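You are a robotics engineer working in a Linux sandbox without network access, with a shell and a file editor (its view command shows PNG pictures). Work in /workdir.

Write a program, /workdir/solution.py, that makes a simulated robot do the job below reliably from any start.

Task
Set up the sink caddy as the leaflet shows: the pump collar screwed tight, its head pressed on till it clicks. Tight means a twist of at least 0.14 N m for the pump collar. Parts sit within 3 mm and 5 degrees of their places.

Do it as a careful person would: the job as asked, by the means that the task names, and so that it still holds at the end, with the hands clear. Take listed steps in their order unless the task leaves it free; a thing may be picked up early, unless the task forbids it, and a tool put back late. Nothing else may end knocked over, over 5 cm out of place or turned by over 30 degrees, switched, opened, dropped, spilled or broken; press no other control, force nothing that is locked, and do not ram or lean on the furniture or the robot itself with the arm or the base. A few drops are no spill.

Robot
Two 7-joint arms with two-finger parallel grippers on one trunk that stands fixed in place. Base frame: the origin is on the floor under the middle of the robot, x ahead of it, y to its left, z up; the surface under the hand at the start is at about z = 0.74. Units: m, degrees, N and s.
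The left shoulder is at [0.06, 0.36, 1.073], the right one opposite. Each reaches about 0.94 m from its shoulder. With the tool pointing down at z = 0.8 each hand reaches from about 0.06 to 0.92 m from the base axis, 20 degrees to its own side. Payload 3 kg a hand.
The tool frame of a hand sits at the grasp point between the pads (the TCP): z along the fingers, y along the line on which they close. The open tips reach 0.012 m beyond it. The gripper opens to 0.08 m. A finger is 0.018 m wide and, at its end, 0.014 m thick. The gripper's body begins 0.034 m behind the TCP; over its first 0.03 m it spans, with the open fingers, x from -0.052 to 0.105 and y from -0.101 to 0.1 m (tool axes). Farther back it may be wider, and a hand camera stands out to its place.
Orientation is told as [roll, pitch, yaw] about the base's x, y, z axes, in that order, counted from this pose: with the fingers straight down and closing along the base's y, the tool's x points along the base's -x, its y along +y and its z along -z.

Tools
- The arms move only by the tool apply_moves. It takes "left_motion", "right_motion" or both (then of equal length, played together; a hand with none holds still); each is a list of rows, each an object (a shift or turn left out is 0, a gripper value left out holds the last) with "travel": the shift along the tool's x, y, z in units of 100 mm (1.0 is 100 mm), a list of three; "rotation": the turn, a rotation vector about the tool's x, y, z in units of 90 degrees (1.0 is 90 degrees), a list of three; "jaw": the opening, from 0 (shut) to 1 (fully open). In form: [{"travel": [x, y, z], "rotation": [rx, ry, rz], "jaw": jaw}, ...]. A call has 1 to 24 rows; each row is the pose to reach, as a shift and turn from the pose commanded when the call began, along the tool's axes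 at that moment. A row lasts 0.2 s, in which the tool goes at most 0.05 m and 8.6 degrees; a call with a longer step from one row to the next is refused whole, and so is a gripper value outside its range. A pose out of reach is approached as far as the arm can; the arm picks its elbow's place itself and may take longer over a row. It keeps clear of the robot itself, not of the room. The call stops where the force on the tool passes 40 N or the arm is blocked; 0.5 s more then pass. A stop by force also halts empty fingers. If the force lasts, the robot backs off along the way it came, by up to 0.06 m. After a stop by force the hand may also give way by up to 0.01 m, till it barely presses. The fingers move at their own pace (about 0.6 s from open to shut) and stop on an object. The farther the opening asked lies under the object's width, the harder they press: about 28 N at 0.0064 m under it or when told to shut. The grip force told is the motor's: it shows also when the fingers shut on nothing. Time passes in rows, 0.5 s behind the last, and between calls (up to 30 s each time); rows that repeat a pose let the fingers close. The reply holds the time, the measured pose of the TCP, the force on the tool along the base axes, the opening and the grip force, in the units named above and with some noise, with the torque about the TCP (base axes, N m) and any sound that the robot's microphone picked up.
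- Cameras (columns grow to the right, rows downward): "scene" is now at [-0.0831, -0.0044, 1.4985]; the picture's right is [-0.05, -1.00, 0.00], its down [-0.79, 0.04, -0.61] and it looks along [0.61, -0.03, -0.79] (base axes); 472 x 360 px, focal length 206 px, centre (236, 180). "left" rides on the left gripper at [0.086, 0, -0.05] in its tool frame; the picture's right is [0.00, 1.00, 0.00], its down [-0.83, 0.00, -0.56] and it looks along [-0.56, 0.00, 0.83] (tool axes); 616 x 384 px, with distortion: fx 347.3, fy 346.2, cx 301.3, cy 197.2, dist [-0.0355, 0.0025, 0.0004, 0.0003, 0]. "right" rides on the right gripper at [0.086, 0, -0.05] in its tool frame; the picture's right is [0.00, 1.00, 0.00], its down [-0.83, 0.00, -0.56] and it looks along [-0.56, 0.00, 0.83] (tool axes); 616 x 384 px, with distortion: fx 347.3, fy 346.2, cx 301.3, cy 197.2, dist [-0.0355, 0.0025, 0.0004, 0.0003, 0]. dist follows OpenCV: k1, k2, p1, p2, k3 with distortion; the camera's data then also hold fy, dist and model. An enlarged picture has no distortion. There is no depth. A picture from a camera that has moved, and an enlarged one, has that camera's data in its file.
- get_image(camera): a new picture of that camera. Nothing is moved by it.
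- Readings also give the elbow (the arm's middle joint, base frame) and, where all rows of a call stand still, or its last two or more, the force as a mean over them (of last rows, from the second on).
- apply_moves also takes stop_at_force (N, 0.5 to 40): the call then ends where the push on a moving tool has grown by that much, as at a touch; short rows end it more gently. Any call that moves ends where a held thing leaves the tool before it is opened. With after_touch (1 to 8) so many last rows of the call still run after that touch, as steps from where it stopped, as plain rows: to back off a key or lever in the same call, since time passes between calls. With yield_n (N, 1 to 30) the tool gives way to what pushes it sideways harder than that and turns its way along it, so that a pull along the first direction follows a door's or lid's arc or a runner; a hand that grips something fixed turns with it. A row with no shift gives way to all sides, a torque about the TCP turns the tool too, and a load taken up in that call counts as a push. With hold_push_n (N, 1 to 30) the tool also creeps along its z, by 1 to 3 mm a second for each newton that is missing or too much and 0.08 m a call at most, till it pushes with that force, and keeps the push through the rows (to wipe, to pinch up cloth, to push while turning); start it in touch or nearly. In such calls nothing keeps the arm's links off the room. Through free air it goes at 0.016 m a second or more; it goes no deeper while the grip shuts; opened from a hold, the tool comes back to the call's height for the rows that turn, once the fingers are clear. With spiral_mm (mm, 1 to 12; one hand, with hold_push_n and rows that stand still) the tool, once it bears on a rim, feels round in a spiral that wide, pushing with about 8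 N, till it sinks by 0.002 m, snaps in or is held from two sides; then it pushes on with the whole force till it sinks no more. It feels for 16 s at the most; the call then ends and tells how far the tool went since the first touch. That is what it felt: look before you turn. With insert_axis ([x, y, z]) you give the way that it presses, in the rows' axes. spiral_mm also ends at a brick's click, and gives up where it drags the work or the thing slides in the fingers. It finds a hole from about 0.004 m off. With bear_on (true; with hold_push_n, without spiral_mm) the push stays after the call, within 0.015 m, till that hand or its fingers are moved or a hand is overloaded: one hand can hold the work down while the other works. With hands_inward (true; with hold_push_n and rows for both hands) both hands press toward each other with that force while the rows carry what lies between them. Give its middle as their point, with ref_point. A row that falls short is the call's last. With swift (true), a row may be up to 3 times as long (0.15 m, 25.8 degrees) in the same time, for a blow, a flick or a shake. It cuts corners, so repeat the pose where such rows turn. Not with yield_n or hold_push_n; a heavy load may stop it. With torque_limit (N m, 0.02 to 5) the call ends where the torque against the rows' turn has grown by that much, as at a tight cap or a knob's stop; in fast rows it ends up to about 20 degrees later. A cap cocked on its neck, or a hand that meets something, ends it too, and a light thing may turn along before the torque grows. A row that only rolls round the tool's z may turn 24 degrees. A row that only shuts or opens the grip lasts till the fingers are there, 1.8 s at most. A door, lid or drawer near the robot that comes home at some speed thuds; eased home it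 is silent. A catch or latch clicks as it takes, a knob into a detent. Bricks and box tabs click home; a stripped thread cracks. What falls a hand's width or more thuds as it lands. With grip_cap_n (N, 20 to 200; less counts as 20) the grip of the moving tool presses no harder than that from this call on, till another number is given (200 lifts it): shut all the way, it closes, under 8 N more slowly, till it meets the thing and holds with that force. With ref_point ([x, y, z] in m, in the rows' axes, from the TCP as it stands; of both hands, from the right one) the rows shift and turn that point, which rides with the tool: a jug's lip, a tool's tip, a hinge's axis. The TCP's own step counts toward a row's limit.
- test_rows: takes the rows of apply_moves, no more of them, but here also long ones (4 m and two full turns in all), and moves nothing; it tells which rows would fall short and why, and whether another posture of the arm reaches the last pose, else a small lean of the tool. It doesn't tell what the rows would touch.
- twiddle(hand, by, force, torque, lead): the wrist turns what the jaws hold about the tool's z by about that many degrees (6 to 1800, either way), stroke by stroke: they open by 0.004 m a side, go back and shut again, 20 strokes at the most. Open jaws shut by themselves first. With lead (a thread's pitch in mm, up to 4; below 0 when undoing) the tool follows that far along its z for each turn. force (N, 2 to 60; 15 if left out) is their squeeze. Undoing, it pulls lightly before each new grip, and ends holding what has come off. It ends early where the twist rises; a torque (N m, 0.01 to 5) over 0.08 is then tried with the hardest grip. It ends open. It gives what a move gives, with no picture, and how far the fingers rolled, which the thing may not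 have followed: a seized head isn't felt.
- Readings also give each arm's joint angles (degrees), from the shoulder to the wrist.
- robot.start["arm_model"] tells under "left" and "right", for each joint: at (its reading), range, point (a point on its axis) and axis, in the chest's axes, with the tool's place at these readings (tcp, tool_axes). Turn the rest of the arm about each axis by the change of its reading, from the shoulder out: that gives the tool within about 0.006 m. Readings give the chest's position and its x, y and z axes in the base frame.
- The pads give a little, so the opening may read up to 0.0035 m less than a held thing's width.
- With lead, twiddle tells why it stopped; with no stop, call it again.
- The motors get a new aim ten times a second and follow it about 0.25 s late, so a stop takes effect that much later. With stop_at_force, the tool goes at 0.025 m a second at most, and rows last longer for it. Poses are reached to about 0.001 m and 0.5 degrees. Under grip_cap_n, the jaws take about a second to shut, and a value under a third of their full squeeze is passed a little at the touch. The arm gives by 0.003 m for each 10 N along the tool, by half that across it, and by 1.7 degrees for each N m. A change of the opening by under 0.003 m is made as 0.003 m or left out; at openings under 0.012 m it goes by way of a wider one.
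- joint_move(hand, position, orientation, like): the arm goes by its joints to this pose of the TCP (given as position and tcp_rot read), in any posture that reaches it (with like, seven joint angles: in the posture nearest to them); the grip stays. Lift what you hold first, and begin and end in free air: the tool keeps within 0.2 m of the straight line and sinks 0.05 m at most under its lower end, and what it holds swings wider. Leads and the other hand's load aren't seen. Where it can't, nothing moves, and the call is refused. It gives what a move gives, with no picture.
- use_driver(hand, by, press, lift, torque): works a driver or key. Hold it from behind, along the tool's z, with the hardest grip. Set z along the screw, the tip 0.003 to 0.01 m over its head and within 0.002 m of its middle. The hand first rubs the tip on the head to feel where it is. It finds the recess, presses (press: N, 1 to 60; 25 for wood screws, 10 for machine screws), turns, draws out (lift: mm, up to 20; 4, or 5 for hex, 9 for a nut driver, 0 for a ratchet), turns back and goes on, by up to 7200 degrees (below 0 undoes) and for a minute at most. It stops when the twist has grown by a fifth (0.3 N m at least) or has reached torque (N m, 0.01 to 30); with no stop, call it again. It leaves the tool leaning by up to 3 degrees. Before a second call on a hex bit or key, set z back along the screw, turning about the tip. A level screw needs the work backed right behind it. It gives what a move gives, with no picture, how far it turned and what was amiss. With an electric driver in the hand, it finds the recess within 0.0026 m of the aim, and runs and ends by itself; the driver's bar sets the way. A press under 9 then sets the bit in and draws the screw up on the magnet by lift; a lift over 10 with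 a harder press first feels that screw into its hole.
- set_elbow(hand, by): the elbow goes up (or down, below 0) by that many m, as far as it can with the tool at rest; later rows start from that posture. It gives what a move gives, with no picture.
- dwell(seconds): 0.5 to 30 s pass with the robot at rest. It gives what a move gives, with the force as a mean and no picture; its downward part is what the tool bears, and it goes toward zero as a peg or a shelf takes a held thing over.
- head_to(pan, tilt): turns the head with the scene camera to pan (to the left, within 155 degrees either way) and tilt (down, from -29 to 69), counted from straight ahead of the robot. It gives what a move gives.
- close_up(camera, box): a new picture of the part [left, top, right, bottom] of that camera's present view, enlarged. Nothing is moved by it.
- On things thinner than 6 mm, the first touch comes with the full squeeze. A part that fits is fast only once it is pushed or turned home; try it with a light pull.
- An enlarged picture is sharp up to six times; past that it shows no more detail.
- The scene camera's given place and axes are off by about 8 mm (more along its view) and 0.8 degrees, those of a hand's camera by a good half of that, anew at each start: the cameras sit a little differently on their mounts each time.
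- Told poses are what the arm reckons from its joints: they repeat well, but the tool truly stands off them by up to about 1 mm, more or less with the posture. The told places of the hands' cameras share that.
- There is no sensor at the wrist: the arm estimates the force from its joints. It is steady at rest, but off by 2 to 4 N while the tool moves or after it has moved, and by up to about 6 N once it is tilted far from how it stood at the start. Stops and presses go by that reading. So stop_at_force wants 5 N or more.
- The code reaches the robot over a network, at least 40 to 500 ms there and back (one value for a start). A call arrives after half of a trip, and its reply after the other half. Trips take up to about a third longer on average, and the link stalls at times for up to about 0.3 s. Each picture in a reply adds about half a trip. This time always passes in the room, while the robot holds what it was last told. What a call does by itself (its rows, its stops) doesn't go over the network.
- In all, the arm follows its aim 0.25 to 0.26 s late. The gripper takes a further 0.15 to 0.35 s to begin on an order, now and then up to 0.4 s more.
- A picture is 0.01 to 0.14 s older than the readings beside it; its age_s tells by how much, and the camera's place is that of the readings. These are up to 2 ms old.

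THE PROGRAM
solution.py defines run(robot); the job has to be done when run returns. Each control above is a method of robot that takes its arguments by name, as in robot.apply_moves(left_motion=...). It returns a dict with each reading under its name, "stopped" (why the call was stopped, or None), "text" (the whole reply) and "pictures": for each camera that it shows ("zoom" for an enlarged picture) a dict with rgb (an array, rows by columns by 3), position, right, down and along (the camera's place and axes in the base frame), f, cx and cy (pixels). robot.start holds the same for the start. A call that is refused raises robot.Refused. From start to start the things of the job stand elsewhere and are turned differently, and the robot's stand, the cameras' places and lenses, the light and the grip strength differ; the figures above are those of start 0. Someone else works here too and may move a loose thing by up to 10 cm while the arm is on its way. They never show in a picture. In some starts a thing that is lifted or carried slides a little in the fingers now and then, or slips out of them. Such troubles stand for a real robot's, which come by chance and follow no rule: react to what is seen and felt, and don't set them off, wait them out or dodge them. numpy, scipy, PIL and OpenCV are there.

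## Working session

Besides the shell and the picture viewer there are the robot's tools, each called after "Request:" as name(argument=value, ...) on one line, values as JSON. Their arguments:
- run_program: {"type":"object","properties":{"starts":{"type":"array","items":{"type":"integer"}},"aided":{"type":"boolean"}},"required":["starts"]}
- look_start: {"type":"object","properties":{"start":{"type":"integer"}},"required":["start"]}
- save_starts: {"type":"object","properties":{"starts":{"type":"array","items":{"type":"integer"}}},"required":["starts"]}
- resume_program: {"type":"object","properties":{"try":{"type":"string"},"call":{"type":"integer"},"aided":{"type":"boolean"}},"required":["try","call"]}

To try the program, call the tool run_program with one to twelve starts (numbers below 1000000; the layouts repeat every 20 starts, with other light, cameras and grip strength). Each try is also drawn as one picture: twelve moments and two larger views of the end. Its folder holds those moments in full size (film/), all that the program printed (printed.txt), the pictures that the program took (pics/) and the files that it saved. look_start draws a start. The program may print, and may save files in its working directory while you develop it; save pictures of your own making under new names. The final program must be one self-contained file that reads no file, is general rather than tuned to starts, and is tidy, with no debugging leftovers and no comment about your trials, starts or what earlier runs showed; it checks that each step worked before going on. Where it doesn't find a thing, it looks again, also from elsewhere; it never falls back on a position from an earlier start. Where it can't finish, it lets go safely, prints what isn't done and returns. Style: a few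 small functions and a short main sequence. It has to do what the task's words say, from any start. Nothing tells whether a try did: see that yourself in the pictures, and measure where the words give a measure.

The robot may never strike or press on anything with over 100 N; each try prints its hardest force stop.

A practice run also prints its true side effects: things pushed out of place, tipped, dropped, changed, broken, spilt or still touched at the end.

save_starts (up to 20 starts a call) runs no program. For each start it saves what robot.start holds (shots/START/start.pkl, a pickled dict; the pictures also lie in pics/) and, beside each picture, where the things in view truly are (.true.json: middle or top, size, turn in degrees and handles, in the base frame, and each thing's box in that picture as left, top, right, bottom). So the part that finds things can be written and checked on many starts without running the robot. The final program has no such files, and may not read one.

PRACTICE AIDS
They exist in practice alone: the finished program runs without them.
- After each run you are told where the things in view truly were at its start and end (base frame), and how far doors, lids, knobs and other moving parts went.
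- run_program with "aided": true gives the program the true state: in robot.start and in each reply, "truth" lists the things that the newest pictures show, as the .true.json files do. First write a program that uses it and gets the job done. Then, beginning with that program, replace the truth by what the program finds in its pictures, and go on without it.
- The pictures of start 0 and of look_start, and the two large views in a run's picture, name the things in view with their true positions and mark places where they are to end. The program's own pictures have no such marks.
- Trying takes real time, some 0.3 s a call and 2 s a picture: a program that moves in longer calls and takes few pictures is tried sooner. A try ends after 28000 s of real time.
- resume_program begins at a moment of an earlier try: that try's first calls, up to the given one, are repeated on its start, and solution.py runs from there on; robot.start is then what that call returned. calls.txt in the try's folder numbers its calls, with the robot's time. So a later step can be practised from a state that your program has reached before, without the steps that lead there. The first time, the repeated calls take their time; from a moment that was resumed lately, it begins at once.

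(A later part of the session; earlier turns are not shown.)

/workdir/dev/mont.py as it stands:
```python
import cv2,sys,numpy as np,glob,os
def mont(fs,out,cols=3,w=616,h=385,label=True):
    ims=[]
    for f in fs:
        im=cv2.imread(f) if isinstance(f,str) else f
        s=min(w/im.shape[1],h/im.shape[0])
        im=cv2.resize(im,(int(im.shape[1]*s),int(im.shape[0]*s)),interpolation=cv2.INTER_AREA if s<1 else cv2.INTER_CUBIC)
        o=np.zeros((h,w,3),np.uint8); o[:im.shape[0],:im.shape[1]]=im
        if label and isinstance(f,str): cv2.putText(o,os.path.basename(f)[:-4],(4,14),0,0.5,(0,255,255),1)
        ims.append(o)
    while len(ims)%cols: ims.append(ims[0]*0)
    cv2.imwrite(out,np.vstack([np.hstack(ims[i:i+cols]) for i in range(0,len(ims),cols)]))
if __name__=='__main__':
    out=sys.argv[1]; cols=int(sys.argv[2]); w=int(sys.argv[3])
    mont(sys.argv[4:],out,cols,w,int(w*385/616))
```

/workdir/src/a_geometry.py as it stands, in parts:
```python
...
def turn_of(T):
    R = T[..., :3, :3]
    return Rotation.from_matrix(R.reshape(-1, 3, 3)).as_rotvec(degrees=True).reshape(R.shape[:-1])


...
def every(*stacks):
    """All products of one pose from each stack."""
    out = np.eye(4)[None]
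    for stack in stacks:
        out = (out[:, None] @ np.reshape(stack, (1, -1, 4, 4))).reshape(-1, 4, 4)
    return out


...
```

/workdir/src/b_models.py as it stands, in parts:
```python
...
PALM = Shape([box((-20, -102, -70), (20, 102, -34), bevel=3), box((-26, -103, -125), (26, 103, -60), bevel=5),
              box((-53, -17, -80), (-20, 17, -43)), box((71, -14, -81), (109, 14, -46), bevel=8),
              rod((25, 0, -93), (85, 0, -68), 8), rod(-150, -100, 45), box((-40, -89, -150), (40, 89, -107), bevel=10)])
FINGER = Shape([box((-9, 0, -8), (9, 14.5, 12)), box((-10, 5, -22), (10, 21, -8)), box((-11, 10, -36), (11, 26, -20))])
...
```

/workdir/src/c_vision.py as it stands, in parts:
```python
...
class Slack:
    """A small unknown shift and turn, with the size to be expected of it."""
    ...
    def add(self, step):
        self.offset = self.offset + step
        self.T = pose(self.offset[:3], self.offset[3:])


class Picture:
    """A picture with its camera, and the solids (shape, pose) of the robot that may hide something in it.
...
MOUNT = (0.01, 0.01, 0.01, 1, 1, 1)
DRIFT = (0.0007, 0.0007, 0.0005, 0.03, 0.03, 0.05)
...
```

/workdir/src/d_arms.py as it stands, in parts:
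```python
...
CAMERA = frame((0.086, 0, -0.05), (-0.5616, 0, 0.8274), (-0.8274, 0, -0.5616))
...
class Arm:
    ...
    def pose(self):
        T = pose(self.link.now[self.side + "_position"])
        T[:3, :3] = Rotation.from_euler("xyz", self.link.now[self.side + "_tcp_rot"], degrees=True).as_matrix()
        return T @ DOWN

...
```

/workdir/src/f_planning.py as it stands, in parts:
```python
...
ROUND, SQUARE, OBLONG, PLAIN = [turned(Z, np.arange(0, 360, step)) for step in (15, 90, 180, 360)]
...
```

Request:
run_program(starts=[0,2,6,12])

```text
start 0: the program ran to its end; ended at 334 s after 213 calls; force stops 0; side effects: none; picture: runs/011_start0/film.png
truly, at the start (base frame, m): sink caddy middle [0.568, -0.198, 0.757], turned -83.0 degrees; cloth rail middle [0.605, 0.23, 0.822], turned 0.0 degrees; drip grid middle [0.387, 0.215, 0.761], turned -160.0 degrees; pink scourer middle [0.505, 0.245, 0.797], turned -90.0 degrees; brush cup middle [0.418, 0.068, 0.759], turned 46.0 degrees; palm brush middle [0.654, 0.26, 0.778], turned -122.0 degrees; amber bottle middle [0.515, 0.048, 0.801], turned 81.0 degrees; pump collar middle [0.705, 0.049, 0.756], turned 158.0 degrees; pump head middle [0.46, -0.072, 0.752], turned -1.0 degrees; caddy parts board middle [0.535, 0.15, 0.789], turned -90.0 degrees; caddy leaflet middle [0.842, -0.09, 0.873], turned -83.0 degrees
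truly, at the end (base frame, m): sink caddy middle [0.568, -0.198, 0.757], turned -83.0 degrees; cloth rail middle [0.605, 0.23, 0.822], turned 0.0 degrees; drip grid middle [0.557, -0.2, 0.775], turned 96.0 degrees; pink scourer middle [0.558, -0.199, 0.804], turned -82.0 degrees; brush cup middle [0.567, -0.279, 0.773], turned 91.0 degrees; palm brush middle [0.568, -0.279, 0.797], turned 74.0 degrees; amber bottle middle [0.549, -0.119, 0.803], turned 96.0 degrees; pump head middle [0.46, -0.072, 0.752], turned -1.0 degrees; caddy leaflet middle [0.842, -0.09, 0.873], turned -83.0 degrees; blue towel middle [0.987, -0.49, 0.76], its own corners [[1.056, -0.581, 0.741], [1.003, -0.486, 0.741], [0.947, -0.333, 0.741], [1.075, -0.461, 0.742]], 26% lying open
~~^^^^^^^^^^^^
  File "solution.py", line 1031, in park
    world.go(arm, pose((0.3, 0.38, 1.18) if arm.side == "left" else (0.3, -0.5, 1.15)) @ DOWN, margin=0)
    ~~~~~~~~^^^^^^^^^^^^^^^^^^^^^^^^^^^^^^^^^^^^^^^^^^^^^^^^^^^^^^^^^^^^^^^^^^^^^^^^^^^^^^^^^^^^^^^^^^^^
  File "solution.py", line 736, in go
    raise Trouble(f"no way for the {arm.side} arm")
<run_path>.Trouble: no way for the left arm

start 2: the program ran to its end; ended at 75 s after 36 calls; force stops 0; side effects: none; picture: runs/011_start2/film.png
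truly, at the start (base frame, m): sink caddy middle [0.579, -0.226, 0.757], turned -100.0 degrees; cloth rail middle [0.655, 0.23, 0.822], turned 0.0 degrees; drip grid middle [0.498, 0.317, 0.773], turned -107.0 degrees; pink scourer middle [0.555, 0.245, 0.797], turned -90.0 degrees; brush cup middle [0.567, 0.098, 0.771], turned 34.0 degrees; palm brush middle [0.714, -0.1, 0.778], turned 101.0 degrees; amber bottle middle [0.45, 0.026, 0.789], turned 55.0 degrees; pump collar middle [0.753, 0.229, 0.756], turned -130.0 degrees; pump head middle [0.455, 0.149, 0.751], turned -92.0 degrees; caddy parts board middle [0.585, 0.15, 0.789], turned -90.0 degrees; caddy leaflet middle [0.89, -0.079, 0.873], turned -88.0 degrees
truly, at the end (base frame, m): sink caddy middle [0.579, -0.226, 0.757], turned -100.0 degrees; cloth rail middle [0.655, 0.23, 0.822], turned 0.0 degrees; drip grid middle [0.498, 0.317, 0.773], turned -107.0 degrees; pink scourer middle [0.555, 0.245, 0.797], turned -90.0 degrees; brush cup middle [0.567, 0.098, 0.771], turned 34.0 degrees; palm brush middle [0.714, -0.1, 0.778], turned 101.0 degrees; amber bottle middle [0.45, 0.026, 0.789], turned 55.0 degrees; pump collar middle [0.753, 0.229, 0.756], turned -130.0 degrees; pump head middle [0.455, 0.149, 0.751], turned -92.0 degrees
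^^^^^^^^^^^^^^^^^^^^^^^^^^^^^^^^^^^^^^^^^^^^^^^^^^^^^^^^^^
  File "solution.py", line 1014, in view
    world.go(arm, goals, np.repeat(np.broadcast_to(costs, len(eyes)), len(rolls)))
    ~~~~~~~~^^^^^^^^^^^^^^^^^^^^^^^^^^^^^^^^^^^^^^^^^^^^^^^^^^^^^^^^^^^^^^^^^^^^^^
  File "solution.py", line 736, in go
    raise Trouble(f"no way for the {arm.side} arm")
<run_path>.Trouble: no way for the left arm

start 6: the program ran to its end; ended at 259 s after 147 calls; force stops 1, the hardest at 40 N; side effects: none; picture: runs/011_start6/film.png
truly, at the start (base frame, m): sink caddy middle [0.559, -0.135, 0.757], turned -108.0 degrees; cloth rail middle [0.605, 0.33, 0.822], turned 0.0 degrees; drip grid middle [0.516, 0.512, 0.761], turned 111.0 degrees; pink scourer middle [0.505, 0.345, 0.797], turned -90.0 degrees; brush cup middle [0.402, 0.202, 0.759], turned -156.0 degrees; palm brush middle [0.564, 0.44, 0.79], turned -93.0 degrees; amber bottle middle [0.618, 0.084, 0.801], turned 45.0 degrees; pump collar middle [0.528, 0.058, 0.767], turned -87.0 degrees; pump head middle [0.627, 0.171, 0.763], turned 91.0 degrees; caddy parts board middle [0.535, 0.25, 0.789], turned -90.0 degrees; caddy leaflet middle [0.863, 0.019, 0.873], turned -92.0 degrees
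truly, at the end (base frame, m): sink caddy middle [0.559, -0.135, 0.757], turned -108.0 degrees; cloth rail middle [0.605, 0.33, 0.822], turned 0.0 degrees; drip grid middle [0.548, -0.133, 0.775], turned 72.0 degrees; pink scourer middle [0.548, -0.133, 0.804], turned -107.0 degrees; brush cup middle [0.402, 0.202, 0.759], turned -156.0 degrees; palm brush middle [0.564, 0.44, 0.79], turned -93.0 degrees; amber bottle middle [0.573, -0.055, 0.803], turned 72.0 degrees; pump collar middle [0.529, 0.058, 0.769], turned -80.0 degrees; pump head middle [0.627, 0.17, 0.763], turned 91.0 degrees; caddy leaflet middle [0.863, 0.019, 0.873], turned -92.0 degrees; blue towel middle [0.987, -0.39, 0.76], its own corners [[1.056, -0.48, 0.741], [1.003, -0.385, 0.741], [0.947, -0.233, 0.741], [1.075, -0.361, 0.742]], 26% lying open
^^^^^^^^^^^^
                             like=list(joints))["stopped"]
                             ^^^^^^^^^^^^^^^^^^
  File "solution.py", line 1227, in _c
    try: r = _call(self, name, **a)
             ~~~~~^^^^^^^^^^^^^^^^^
  File "solution.py", line 631, in call
    raise Trouble(f"{name} was refused: {why}")
<run_path>.Trouble: joint_move was refused: it found no way there; nothing moved

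start 12: the program ran to its end; ended at 530 s after 254 calls; force stops 1, the hardest at 40 N; side effects: none; picture: runs/011_start12/film.png
truly, at the start (base frame, m): sink caddy middle [0.582, -0.224, 0.757], turned -95.0 degrees; cloth rail middle [0.655, 0.23, 0.822], turned 0.0 degrees; drip grid middle [0.529, 0.088, 0.773], turned 178.0 degrees; pink scourer middle [0.555, 0.245, 0.797], turned -90.0 degrees; brush cup middle [0.451, 0.067, 0.759], turned 118.0 degrees; palm brush middle [0.544, 0.393, 0.778], turned 89.0 degrees; amber bottle middle [0.725, 0.243, 0.789], turned 18.0 degrees; pump collar middle [0.515, 0.29, 0.767], turned -105.0 degrees; pump head middle [0.69, 0.077, 0.751], turned -124.0 degrees; caddy parts board middle [0.585, 0.15, 0.789], turned -90.0 degrees; caddy leaflet middle [0.892, -0.08, 0.873], turned -85.0 degrees
truly, at the end (base frame, m): sink caddy middle [0.582, -0.224, 0.757], turned -95.0 degrees; cloth rail middle [0.633, -0.233, 0.837], turned -4.0 degrees; drip grid middle [0.57, -0.223, 0.775], turned 85.0 degrees; pink scourer middle [0.569, -0.221, 0.804], turned -93.0 degrees; brush cup middle [0.563, -0.302, 0.773], turned 160.0 degrees; palm brush middle [0.54, 0.391, 0.778], turned 90.0 degrees; amber bottle middle [0.578, -0.143, 0.803], turned 175.0 degrees; pump collar middle [0.515, 0.29, 0.769], turned -98.0 degrees; pump head middle [0.69, 0.077, 0.751], turned -124.0 degrees
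```

```bash
cd /workdir && cut -c1-210 runs/011_start12/log.txt | grep -v "joint" | head -220
```

```text
  15.4 #8   find caddy 0.53 [0.5813, -0.2203, 0.757] lean 0
  58.6 #26   fit caddy 6 0.70 d [1.2, -2.0, 0.0] [0.0, 0.0, -0.5] at [0.5824, -0.2223, 0.757] lean 0.0
  58.6 #26   find board 0.75 [0.5844, 0.1534, 0.789] lean 0
  58.6 #26   fit board 8 0.50 d [0.6, -0.7, 0.0] [0.0, 0.0, -0.1] at [0.585, 0.1527, 0.789] lean 0.0
  58.6 #26   find leaflet 0.48 [0.9113, -0.0758, 0.8773] lean 0
  58.6 #26   fit leaflet 5 0.12 d [1.0, 0.9, 0.1] [0.0, 0.0, -0.3] at [0.9123, -0.0749, 0.8774] lean 0.0
 108.9 #42   fit rail 14 0.48 d [-0.1, 0.4, 0.8] [0.3, 0.3, 0.4] at [0.655, 0.233, 0.8236] lean 0.4
 108.9 #42   fit rail 14 0.48 d [0.1, 0.0, 0.2] [0.0, 0.0, -0.1] at [0.655, 0.233, 0.8238] lean 0.0
 108.9 #42   find scourer 0.96 [0.5548, 0.2467, 0.7975] lean 1
 108.9 #42   fit scourer 14 0.57 d [-0.3, -0.0, 0.5] [1.5, 0.3, -1.1] at [0.5545, 0.2466, 0.798] lean 1.1
 108.9 #42   fit scourer 14 0.51 d [-0.5, -0.3, -0.1] [0.0, -0.0, 0.5] at [0.554, 0.2463, 0.7969] lean 0.0
 108.9 #42   find bottle 0.91 [0.725, 0.2459, 0.7903] lean 2
 108.9 #42   fit bottle 14 0.57 d [-0.4, -0.7, 0.0] [-1.4, 1.0, -0.7] at [0.7245, 0.2452, 0.7904] lean 0.3
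 108.9 #42   fit bottle 14 0.58 d [0.3, 0.1, 0.1] [-0.0, 0.0, 0.3] at [0.7248, 0.2453, 0.7896] lean 0.0
 108.9 #42   find cup 0.76 [0.4504, 0.0681, 0.7594] lean 1
 108.9 #42   fit cup 14 0.51 d [0.7, 0.2, 0.5] [-0.1, -1.0, -0.0] at [0.4511, 0.0683, 0.7599] lean 0.1
 108.9 #42   fit cup 14 0.50 d [-0.2, -0.0, 0.3] [-0.0, -0.0, 5.9] at [0.451, 0.0683, 0.7593] lean 0.0
 108.9 #42   find grid 0.81 [0.529, 0.0891, 0.7734] lean 1
 108.9 #42   fit grid 14 0.59 d [-0.3, -0.1, -1.6] [0.5, 0.4, -0.1] at [0.5287, 0.089, 0.7718] lean 0.1
 108.9 #42   fit grid 14 0.58 d [0.0, -0.1, -0.7] [-0.0, 0.0, 0.0] at [0.5287, 0.0889, 0.7723] lean 0.0
 108.9 #42   find brush 0.66 [0.5434, 0.3944, 0.7791] lean 3
 108.9 #42   fit brush 14 0.52 d [0.3, 0.2, 1.5] [-2.2, 0.0, -0.6] at [0.5436, 0.3946, 0.7806] lean 1.0
 108.9 #42   fit brush 14 0.49 d [0.0, 0.9, 0.3] [0.0, 0.0, 5.8] at [0.5436, 0.3955, 0.7783] lean 0.0
 108.9 #42   find collar 0.51 [0.5143, 0.2909, 0.7679] lean 88
 108.9 #42   fit collar 14 0.46 d [-0.1, 1.0, 1.3] [-0.3, -0.6, 1.7] at [0.5141, 0.2919, 0.7692] lean 87.4
 108.9 #42   find head 0.59 [0.8067, -0.0912, 0.7512] lean 3
 108.9 #42   fit head 14 0.16 d [0.0, 1.0, 0.0] [-0.3, 0.3, -1.2] at [0.8068, -0.0903, 0.7512] lean 2.8
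 108.9 #42   fit head 14 0.16 d [0.3, -0.3, 0.1] [0.0, 0.0, -1.7] at [0.8071, -0.0905, 0.7511] lean 0.0
 108.9 #42 PLAN bottle left cost 0.8 w 50 tilt 0/0 final 1s
 146.8 #47   fit bottle [16] 0.86 d [0.1, -0.8, 0.1] [0.5, 0.3, -0.1] at [0.7248, 0.2446, 0.7897] lean 0.5
 172.6 #60   fit caddy [17, 19] 0.73 d [0.0, -0.1, 0.0] [-0.0, 0.0, -0.1] at [0.5825, -0.2224, 0.7571] lean 0.0
 172.6 #60   fit bottle [18, 20] 0.68 d [-1.7, 0.6, 2.0] [1.3, -1.6, 0.4] at [0.5768, -0.1414, 0.8496] lean 2.0
 176.2 #65   fit caddy [21, 23] 0.73 d [0.0, -0.1, 0.1] [-0.0, -0.0, 0.0] at [0.5825, -0.2224, 0.7572] lean 0.0
 176.2 #65   fit bottle [22, 24] 0.68 d [0.0, 0.0, -0.2] [0.1, 0.6, -1.0] at [0.5783, -0.1415, 0.8296] lean 0.6
 182.6 #67     apply l 5  {'stop_at_force': 6} p [0.58, -0.1415, 0.8456] F [-0.1, -0.6, -0.4] w 0.05 43.2 stopped in row 3 (left hand): the force on the tool changed by as much as was asked; the commanded pose 
 182.6 #67 short bottle 0.0219
 193.6 #68     apply l 2  {'hold_push_n': 10, 'spiral_mm': 4} p [0.5771, -0.1429, 0.8244] F [0.8, 0.0, 1.4] w 0.05 42.5 stopped in row 2 (left hand): it sank and bears again, or is held from two sides; the comm
 195.5 #69     apply l 4  {'stop_at_force': 6} p [0.5782, -0.1418, 0.8249] F [0.6, 0.5, 1.7] w 0.05 43.1 stopped in row 4 (left hand): the force on the tool changed by as much as was asked; the commanded pose n
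 195.5 #69 short bottle 0.0012
 200.6 #77   fit bottle [28, 30] 0.89 d [1.1, 0.6, -2.0] [-0.6, 0.2, 0.7] at [0.5778, -0.1414, 0.8039] lean 0.0
 200.6 #77 rel bottle [-80.3891, -11.607, 14.1759] [0.0558, -0.0202, 0.2722]
 214.4 #81 PLAN grid left cost 0.8 w 3 tilt 0/0 final 0s
 221.5 #86   fit grid [32] 0.81 d [0.8, 0.4, 0.0] [0.7, -0.3, -0.3] at [0.5295, 0.0893, 0.7724] lean 0.8
 242.0 #98   fit caddy [33, 35] 0.41 d [0.1, -0.1, -0.1] [0.0, -0.0, -0.0] at [0.5827, -0.2226, 0.7571] lean 0.0
 242.0 #98   fit grid [34, 36] 0.56 d [1.2, 1.6, 1.4] [0.2, 0.5, -0.0] at [0.5703, -0.22, 0.8211] lean 0.5
 246.0 #103   fit caddy [37, 39] 0.38 d [-0.1, -0.2, -0.0] [-0.0, -0.0, 0.0] at [0.5825, -0.2227, 0.7571] lean 0.0
 246.0 #103   fit grid [38, 40] 0.54 d [-0.1, -0.3, 0.3] [0.2, -0.2, 0.2] at [0.5713, -0.2221, 0.8016] lean 0.3
 252.8 #105     apply l 5  {'stop_at_force': 6} p [0.5282, -0.2193, 0.8064] F [1.3, 0.1, 0.9] w 0.0041 43.0 stopped in row 4 (left hand): the force on the tool changed by as much as was asked; the commanded pos
 252.8 #105 short grid 0.019
 259.3 #106     apply l 2  {'hold_push_n': 10, 'spiral_mm': 4} p [0.5281, -0.2186, 0.7865] F [1.8, -0.3, 0.6] w 0.0041 43.0 stopped in row 2 (left hand): it sank and bears again, or is held from two sides; the 
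 260.9 #107     apply l 2  {'stop_at_force': 6} p [0.529, -0.2179, 0.7863] F [-1.0, -0.5, 1.0] w 0.0041 43.7 stopped in row 2 (left hand): the force on the tool changed by as much as was asked; the commanded po
 260.9 #107 short grid -0.0011
 266.1 #115   fit grid [44, 46] 0.64 d [-0.6, -0.6, -1.4] [-0.9, 0.2, -0.3] at [0.5708, -0.2217, 0.7738] lean 0.7
 266.1 #115 rel grid [0.2323, -11.6571, 12.6743] [-1.0537, -0.3843, 179.555]
 278.6 #118 PLAN scourer left cost 0.7 w 30 tilt 1/0 final 0s
 283.8 #122   fit scourer [48] 0.86 d [-0.0, -0.4, -0.0] [-0.2, -1.2, -0.0] at [0.5545, 0.2462, 0.798] lean 0.5
 307.7 #134   fit caddy [49, 50] 0.56 d [0.1, 0.2, 0.0] [0.0, -0.0, -0.1] at [0.5826, -0.2225, 0.7571] lean 0.0
 307.7 #134   fit scourer [49, 51] 0.42 d [2.3, 0.2, 0.2] [-0.5, 0.4, -2.1] at [0.5733, -0.2227, 0.8643] lean 0.8
 311.2 #138   fit caddy [52, 53] 0.54 d [0.2, 0.0, 0.1] [0.0, -0.0, -0.0] at [0.5828, -0.2225, 0.7572] lean 0.0
 311.2 #138   fit scourer [52, 54] 0.47 d [-0.2, -0.1, -1.6] [-0.1, -0.1, -0.1] at [0.5708, -0.2213, 0.8439] lean 0.1
 320.7 #141     apply l 7  {'stop_at_force': 6} p [0.5691, -0.2214, 0.8317] F [1.3, -1.7, 1.2] w 0.0136 43.7 stopped in row 7 (left hand): the force on the tool changed by as much as was asked; the commanded po
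 320.7 #141 short scourer -0.0011
 326.0 #149   fit scourer [58, 60] 0.65 d [-2.0, 1.7, -0.6] [-0.0, -0.1, 2.5] at [0.5697, -0.2201, 0.8022] lean 0.1
 326.0 #149 rel scourer [-1.1637, -13.1832, 17.0139] [0.1285, -0.0794, 2.4242]
 338.6 #152 PLAN cup right cost 0.6 w 54 tilt 0/0 final 4s
 348.3 #157   fit cup [62] 0.37 d [0.4, -2.3, -0.1] [-0.1, 0.1, -0.0] at [0.4514, 0.066, 0.7592] lean 0.1
 371.9 #170   fit caddy [63, 65] 0.41 d [-0.7, 0.4, -0.0] [0.0, 0.0, -0.1] at [0.5821, -0.2221, 0.7572] lean 0.0
 371.9 #170   fit cup [64, 66] 0.30 d [0.2, 1.4, -2.8] [-4.6, 1.0, -0.2] at [0.565, -0.2996, 0.8154] lean 4.7
 375.4 #175   fit caddy [67, 69] 0.37 d [-0.3, 0.2, -0.0] [0.0, 0.0, -0.0] at [0.5818, -0.2219, 0.7571] lean 0.0
 375.4 #175   fit cup [68, 70] 0.34 d [-0.3, 0.1, -2.4] [3.0, -1.3, 0.1] at [0.5638, -0.3005, 0.7967] lean 2.9
 381.7 #177     apply r 5  {'stop_at_force': 6} p [0.5641, -0.303, 0.8168] F [-1.0, -1.5, -1.4] w 0.0512 40.1 stopped in row 3 (right hand): the force on the tool changed by as much as was asked; the commanded 
 381.7 #177 short cup 0.0225
 386.1 #178     apply r 2  {'hold_push_n': 10, 'spiral_mm': 4} p [0.5619, -0.3042, 0.7987] F [0.4, 0.4, -0.6] w 0.0512 40.4 stopped in row 2 (right hand): the force on the tool passed its limit at 40 N (the rea
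 387.7 #179     apply r 6  {'stop_at_force': 6} p [0.5626, -0.3042, 0.799] F [0.8, -0.7, 0.0] w 0.0512 40.2 stopped in row 3 (right hand): the force on the tool changed by as much as was asked; the commanded po
 387.7 #179 short cup 0.0047
 392.8 #187   fit cup [74, 76] 0.34 d [0.8, -0.0, -3.4] [0.4, 0.5, -0.1] at [0.5632, -0.3018, 0.7755] lean 1.1
 392.8 #187 rel cup [80.8415, -11.4593, 16.3638] [-0.0259, 1.0311, 0.7109]
 404.6 #190 PLAN brush left cost 0.8 w 30 tilt 15/15 final 3s
 412.5 #194   fit brush [78] 0.60 d [0.3, -1.4, 0.2] [-0.3, -0.1, -0.1] at [0.5439, 0.3941, 0.7786] lean 0.3
 437.1 #206   fit caddy [79, 80] 0.54 d [1.1, -0.2, -0.1] [-0.0, 0.0, -0.1] at [0.5829, -0.2221, 0.7571] lean 0.0
 437.1 #206   fit brush [79, 81] 0.10 d [-0.8, 1.5, -0.3] [2.1, 1.0, -0.0] at [0.5616, -0.3001, 0.8564] lean 2.3
 440.7 #210   fit caddy [82, 83] 0.56 d [0.7, -0.1, -0.0] [-0.0, 0.0, 0.1] at [0.5836, -0.2222, 0.7571] lean 0.0
 440.7 #210   fit brush [82, 84] 0.16 d [0.2, -0.5, -0.8] [2.6, 1.4, 0.0] at [0.5641, -0.3017, 0.8379] lean 2.8
 450.0 #213 short brush -0.0041
 455.0 #221   fit brush [88, 90] 0.24 d [-0.6, -0.1, -1.5] [1.5, 0.8, -0.1] at [0.5644, -0.3015, 0.7948] lean 1.6
 455.0 #221 rel brush [79.8648, -12.9655, 16.8182] [-1.934, -0.9081, -150.2497]
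 467.6 #224 PLAN rail left cost 0.9 w 8 tilt 15/15 final 1s
 473.4 #227   fit rail [91] 0.66 d [0.7, -0.1, -0.0] [0.1, -0.4, -0.5] at [0.6557, 0.233, 0.8238] lean 0.4
 489.6 #236   fit caddy [92, 93] 0.31 d [-0.1, 0.1, -0.0] [0.0, 0.0, 0.1] at [0.5835, -0.2222, 0.757] lean 0.0
 489.6 #236   fit rail [92, 94] 0.55 d [0.1, -0.4, -0.3] [0.1, -0.6, -0.3] at [0.6336, -0.227, 0.8694] lean 0.6
 493.1 #240   fit caddy [95, 96] 0.34 d [-0.1, 0.2, -0.0] [0.0, 0.0, 0.0] at [0.5834, -0.2219, 0.757] lean 0.0
 493.1 #240   fit rail [95, 97] 0.55 d [0.0, 0.1, -0.7] [0.1, 0.1, 0.2] at [0.6337, -0.2266, 0.85] lean 0.3
 499.3 #242     apply l 7  {'stop_at_force': 6} p [0.6328, -0.2256, 0.9103] F [1.3, -0.3, 2.3] w 0.0069 43.0 stopped in row 5 (left hand): the force on the tool changed by as much as was asked; the commanded po
 499.3 #242 short rail 0.0235
 512.6 #244     apply l 4  {'stop_at_force': 6} p [0.6369, -0.2332, 0.9034] F [1.6, -1.6, 1.5] w 0.0069 42.9 stopped in row 3 (left hand): the force on the tool changed by as much as was asked; the commanded po
 512.6 #244 short rail 0.0166
 517.5 #251   fit rail [100, 102] 0.44 d [-0.7, 1.2, 0.6] [0.7, 1.5, 0.3] at [0.637, -0.2328, 0.8379] lean 1.1
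 517.5 #251 rel rail [5.3694, 53.1456, 27.2001] [-0.8755, 0.6735, 0.8743]
 529.7 #254 END ['bottle', 'grid', 'scourer', 'cup', 'brush', 'rail'] cpu 84
```

View /workdir/runs/011_start12/film.png

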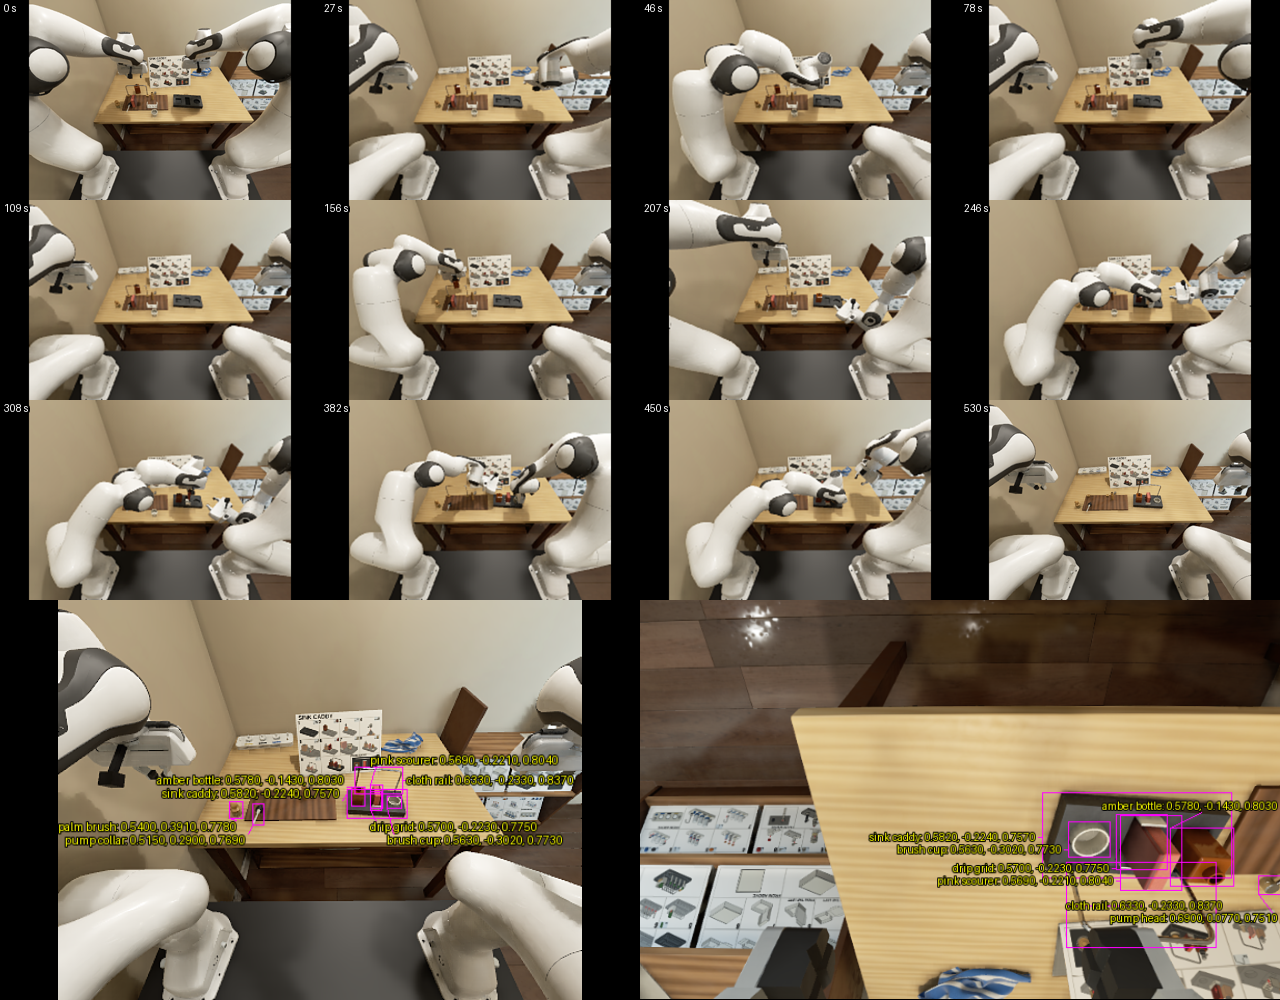

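```bash
cd /workdir/runs/011_start12 && python3 ../../dev/mont.py ../../dev/m.png 3 616 o016* o021* o023* o022* o024* o028* o030* o037* o039* o038* o040* o046*; grep -n "stopped in" log.txt | head -3 | cut -c1-500; sed -n '/PLAN brush/,/fit caddy/p' log.txt | cut -c1-200
```

```text
76: 182.6 #67     apply l 5  {'stop_at_force': 6} p [0.58, -0.1415, 0.8456] F [-0.1, -0.6, -0.4] w 0.05 43.2 stopped in row 3 (left hand): the force on the tool changed by as much as was asked; the commanded pose now lies on the row's line, as far along as the tool got {"left joints allow a turn about the tool's z of": [270.0, -100.0], 'stopped in row 3 (left hand)': "the force on the tool changed by as much as was asked; the commanded pose now lies on the row's line, as far along as the tool go
78: 193.6 #68     apply l 2  {'hold_push_n': 10, 'spiral_mm': 4} p [0.5771, -0.1429, 0.8244] F [0.8, 0.0, 1.4] w 0.05 42.5 stopped in row 2 (left hand): it sank and bears again, or is held from two sides; the commanded pose is now the measured one {"left joints allow a turn about the tool's z of": [270.0, -100.0], 'the left tool went since the first touch': [-0.0028, -0.001, -0.0209], 'stopped in row 2 (left hand)': 'it sank and bears again, or is held from two sides; the commanded pose is now t
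79: 195.5 #69     apply l 4  {'stop_at_force': 6} p [0.5782, -0.1418, 0.8249] F [0.6, 0.5, 1.7] w 0.05 43.1 stopped in row 4 (left hand): the force on the tool changed by as much as was asked; the commanded pose now lies on the row's line, as far along as the tool got {"left joints allow a turn about the tool's z of": [270.0, -100.0], 'stopped in row 4 (left hand)': "the force on the tool changed by as much as was asked; the commanded pose now lies on the row's line, as far along as the tool got
 404.6 #190 PLAN brush left cost 0.8 w 30 tilt 15/15 final 3s
 409.2 #191     apply l 1 jaw  p [0.3001, 0.3797, 1.1799] F [0.2, -2.0, 0.7] w 0.0426 0.2  {"left joints allow a turn about the tool's z of": [270.0, -190.0], 'stops so far': '1, the hardest at 40 N'}
 412.5 #192     joint l 0   p [0.5264, 0.3923, 0.8692] F [0.4, -0.6, 0.6] w 0.0426 0.1  {'stops so far': '1, the hardest at 40 N'}
 412.5 #194   fit brush [78] 0.60 d [0.3, -1.4, 0.2] [-0.3, -0.1, -0.1] at [0.5439, 0.3941, 0.7786] lean 0.3
 415.6 #195     apply l 3   p [0.5368, 0.3942, 0.8271] F [0.1, -1.2, 0.7] w 0.0426 0.0  {"left joints allow a turn about the tool's z of": [270.0, -170.0], 'stops so far': '1, the hardest at 40 N'}
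 417.8 #196     apply l 1  {'stop_at_force': 8} p [0.5439, 0.394, 0.8029] F [0.3, -1.3, 2.0] w 0.0426 0.0  {"left joints allow a turn about the tool's z of": [270.0, -170.0], 'stops so far': '1, the h
 420.1 #197     apply l 1 jaw  p [0.5437, 0.3941, 0.803] F [0.7, -0.7, 1.4] w 0.03 43.3  {"left joints allow a turn about the tool's z of": [270.0, -170.0], 'stops so far': '1, the hardest at 40 N'}
 421.9 #198     apply l 5   p [0.5434, 0.3945, 0.8602] F [0.7, -2.6, 0.6] w 0.0 29.7 stopped in row 4 (left hand): the held thing left the tool; the commanded pose is now the measured one {"left joint
 424.1 #199     joint l 0   p [0.5027, 0.3942, 1.0607] F [0.9, -2.1, 0.0] w 0.0 30.0  {'stops so far': '1, the hardest at 40 N'}
 427.3 #200     joint l 0   p [0.6538, 0.0779, 1.121] F [0.8, -1.5, 1.2] w 0.0 29.7  {'stops so far': '1, the hardest at 40 N'}
 429.8 #201     joint l 0   p [0.5227, -0.3009, 1.0817] F [1.3, 0.1, 2.4] w 0.0 29.7  {'stops so far': '1, the hardest at 40 N'}
 432.3 #202     joint l 0   p [0.5623, -0.3014, 0.8812] F [1.8, -0.9, 1.0] w 0.0 29.9  {'stops so far': '1, the hardest at 40 N'}
 437.1 #204     joint r 0   p [0.6001, -0.4397, 0.9708] F [-0.3, -1.1, 0.4] w 0.0672 0.1  {'stops so far': '1, the hardest at 40 N'}
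 437.1 #206   fit caddy [79, 80] 0.54 d [1.1, -0.2, -0.1] [-0.0, 0.0, -0.1] at [0.5829, -0.2221, 0.7571] lean 0.0
```

View /workdir/dev/m.png

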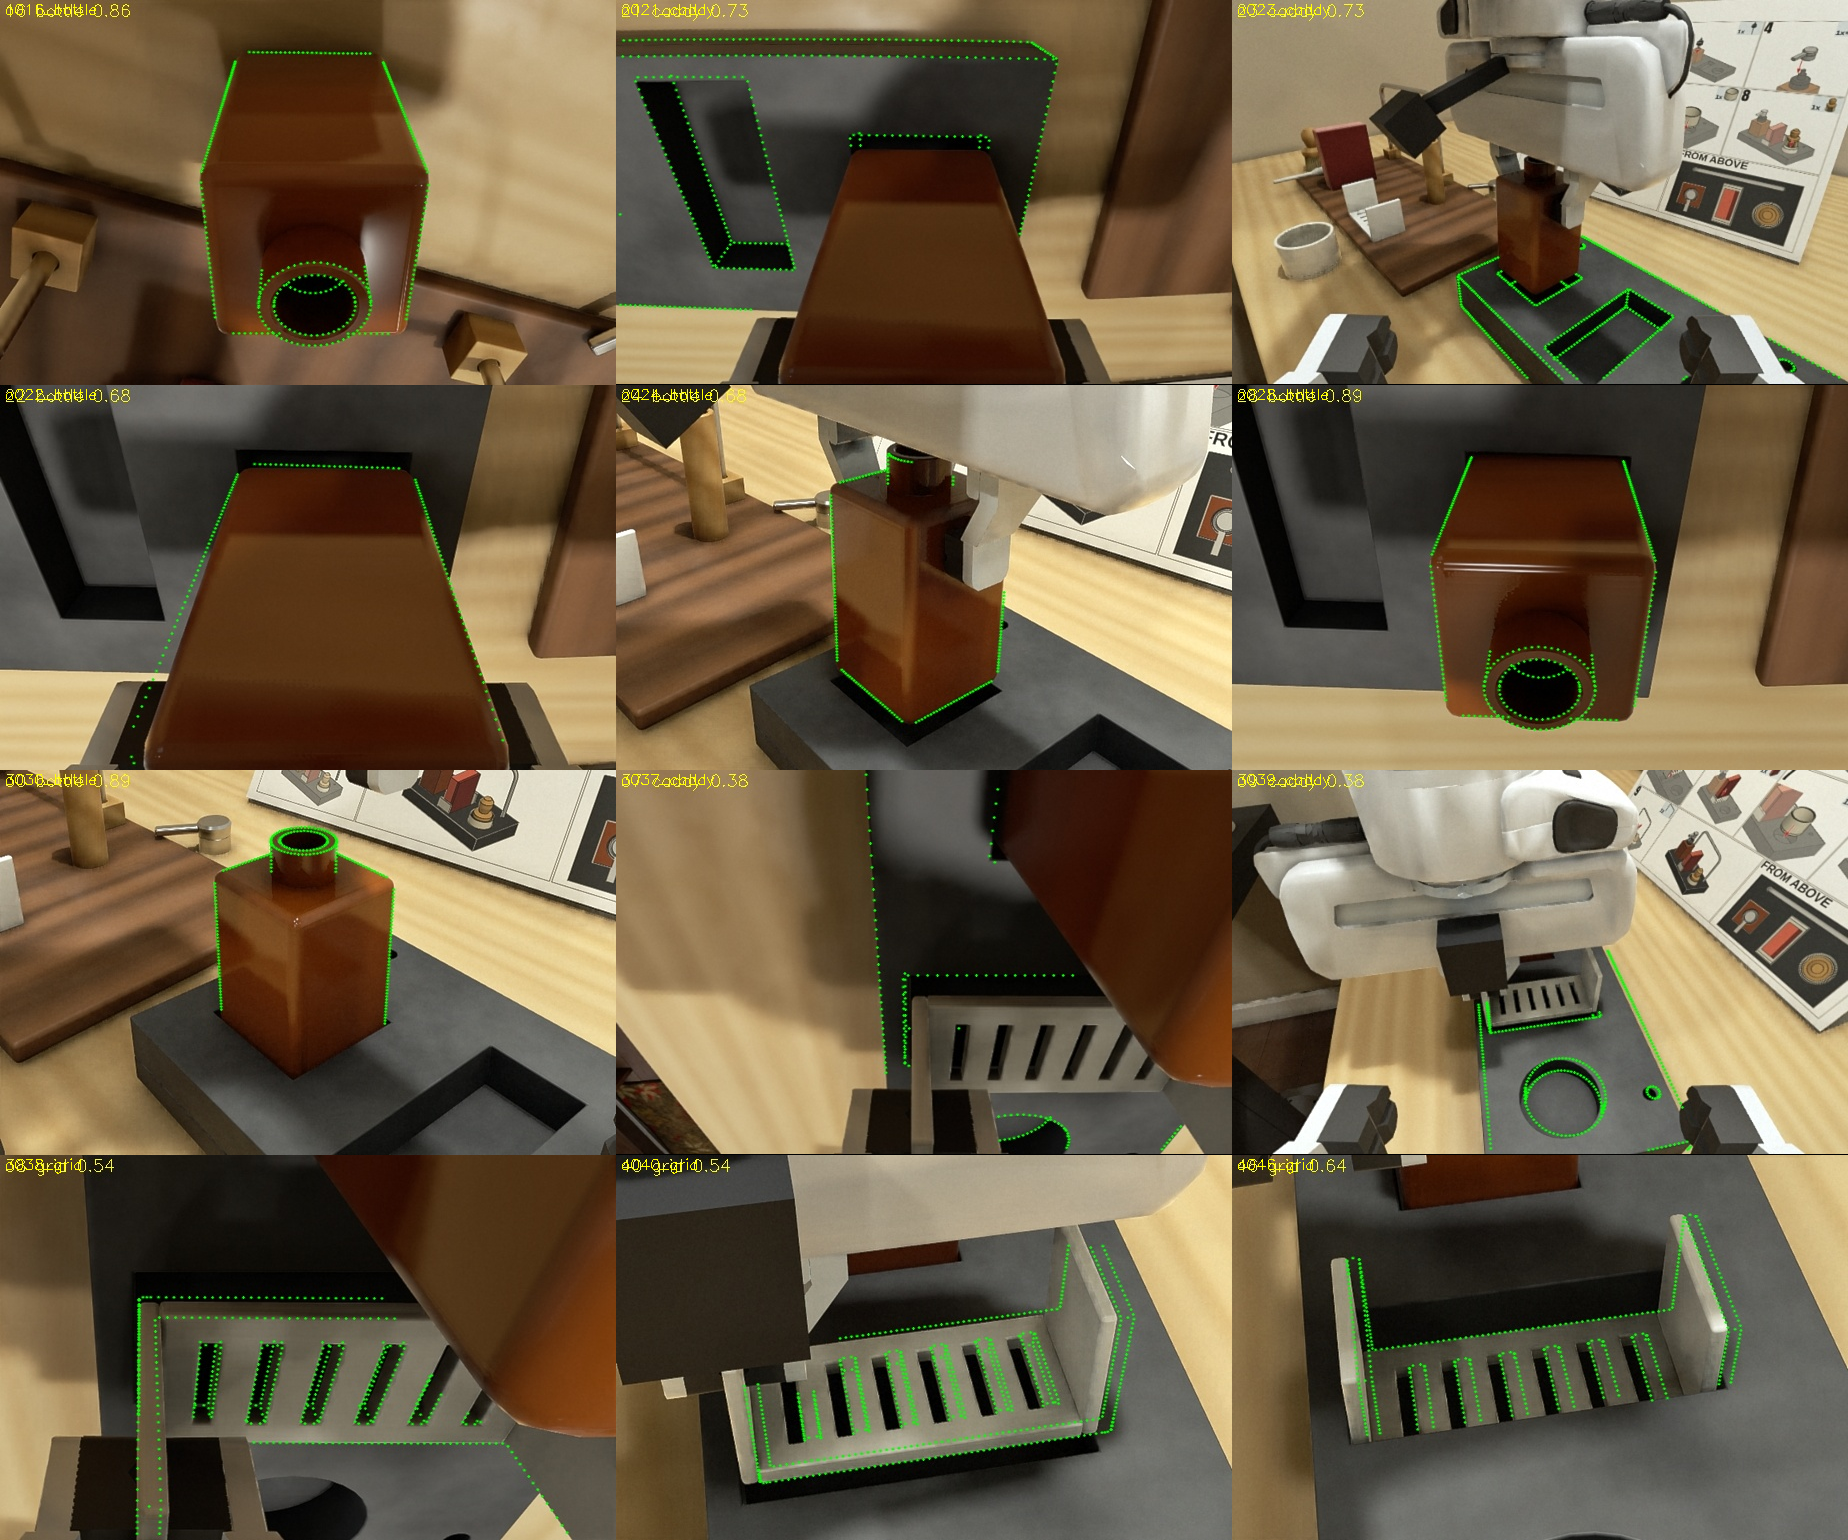

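```bash
cd /workdir/dev && export OPENBLAS_NUM_THREADS=1 && cat >> lib.py <<'E'
def rundata(d):
    """pictures of an online run with the poses believed at the time"""
    D=pickle.load(open(f'/workdir/runs/{d}/data.pkl','rb')); M={k:Slack(*MOUNT) for k in('left','right')}; out=[]; dr={}
    for k in M: M[k].add(D['mounts'][k][0]); M[k].table_colour=D['mounts'][k][1]
    for i,p in enumerate(D['pics']):
        p=dict(p,rgb=cv2.imdecode(p['rgb'],1)); me=p['cam']=='right'; sc=[]
        for k,(T,w,load) in enumerate(p['tools']):
            sc+=[(FINGER,F) for F in every(T,OBLONG,pose(Y*w/2))]+[(PALM,T)]*(k!=me)
        zoom='dist' not in p
        P=Picture(p,M[p['cam']],out[-1].drift if zoom else Slack(*DRIFT),sc); P.no=i; P.zoom=zoom; P.rgb=p['rgb']; P.cam=p['cam']; P.tool,P.width,P.load=p['tools'][me]; P.poses=p['poses']; P.tools=p['tools']; P.done=p['done']; P.data=p
        out.append(P)
    return out,D,M
E
cat > t17.py <<'E'
from lib import *
Ps,D,M=rundata('011_start12')
for k in M: print(k,M[k].offset)
for P in Ps:
    if not P.zoom:
        c=inv(P.tool)@P.told; print(P.no,P.cam,c[:3,3]*1000,turn_of(inv(CAMERA)@c),P.data.get('age_s'),P.focal,P.centre)
    if P.no>24: break
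E
python3 t17.py
```

```text
left [-0.0018  0.001   0.0094 -0.1221  0.652  -0.6176]
right [-0.0036 -0.0014  0.005  -0.128  -0.4882 -0.0802]
0 right [ 86.3888  -0.2975 -50.4164] [ 0.0172 -0.0361  0.0331] 0.038 [347.3 346.2] [300.8 196.7]
1 left [ 86.4684  -0.4155 -51.4304] [-0.0371 -0.0122  0.0425] 0.024 [347.3 346.2] [300.8 196.7]
2 right [ 86.7725   0.6233 -50.3281] [-0.1193  0.0152  0.2036] 0.022 [347.3 346.2] [300.8 196.7]
3 right [ 86.1011  -0.729  -51.1093] [-0.0078 -0.0146 -0.0036] 0.018 [347.3 346.2] [300.8 196.7]
4 right [ 86.3518  -0.4126 -51.0747] [-0.0409  0.0521 -0.0826] 0.048 [347.3 346.2] [300.8 196.7]
5 right [ 86.5677   0.6506 -50.7419] [-0.074  -0.044   0.1799] 0.036 [347.3 346.2] [300.8 196.7]
6 left [ 86.4764   1.1902 -50.8439] [-0.107  -0.1225  0.0583] 0.038 [347.3 346.2] [300.8 196.7]
7 left [ 87.3263  -0.6957 -50.5997] [-0.0936  0.0785 -0.1666] 0.021 [347.3 346.2] [300.8 196.7]
8 left [ 86.8486  -0.4018 -51.2451] [-0.0208  0.0789  0.0751] 0.036 [347.3 346.2] [300.8 196.7]
9 right [ 86.0339   0.4198 -51.1287] [-0.0417 -0.0738  0.2524] 0.034 [347.3 346.2] [300.8 196.7]
10 right [ 86.6226  -0.6953 -51.086 ] [-0.1361 -0.0357 -0.0232] 0.046 [347.3 346.2] [300.8 196.7]
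11 left [ 86.5756  -0.6899 -51.3172] [-0.016   0.0594  0.0149] 0.032 [347.3 346.2] [300.8 196.7]
12 left [ 85.968    0.7042 -51.2255] [-0.0629 -0.0703  0.0971] 0.035 [347.3 346.2] [300.8 196.7]
13 left [ 86.2212   0.5    -51.3543] [-0.021  -0.063   0.0057] 0.049 [347.3 346.2] [300.8 196.7]
14 left [ 86.8908  -0.1419 -51.0653] [-0.0372 -0.0251  0.0882] 0.045 [347.3 346.2] [300.8 196.7]
15 left [ 86.5866  -0.3784 -51.4994] [-0.0453  0.0013 -0.0097] 0.041 [347.3 346.2] [300.8 196.7]
17 left [ 85.9542   0.9773 -51.1538] [ 0.0328 -0.0412  0.0954] 0.018 [347.3 346.2] [300.8 196.7]
19 right [ 86.8105  -0.0407 -50.6236] [-0.1016  0.0987 -0.0144] 0.035 [347.3 346.2] [300.8 196.7]
21 left [ 85.8079   0.665  -51.3425] [-0.037  -0.0315  0.086 ] 0.038 [347.3 346.2] [300.8 196.7]
23 right [ 86.5251   0.2863 -50.7423] [-0.1013  0.0671  0.0472] 0.048 [347.3 346.2] [300.8 196.7]
25 right [ 86.5252   0.1449 -50.742 ] [-0.1013  0.0671  0.0472] 0.043 [347.3 346.2] [300.8 196.7]
```

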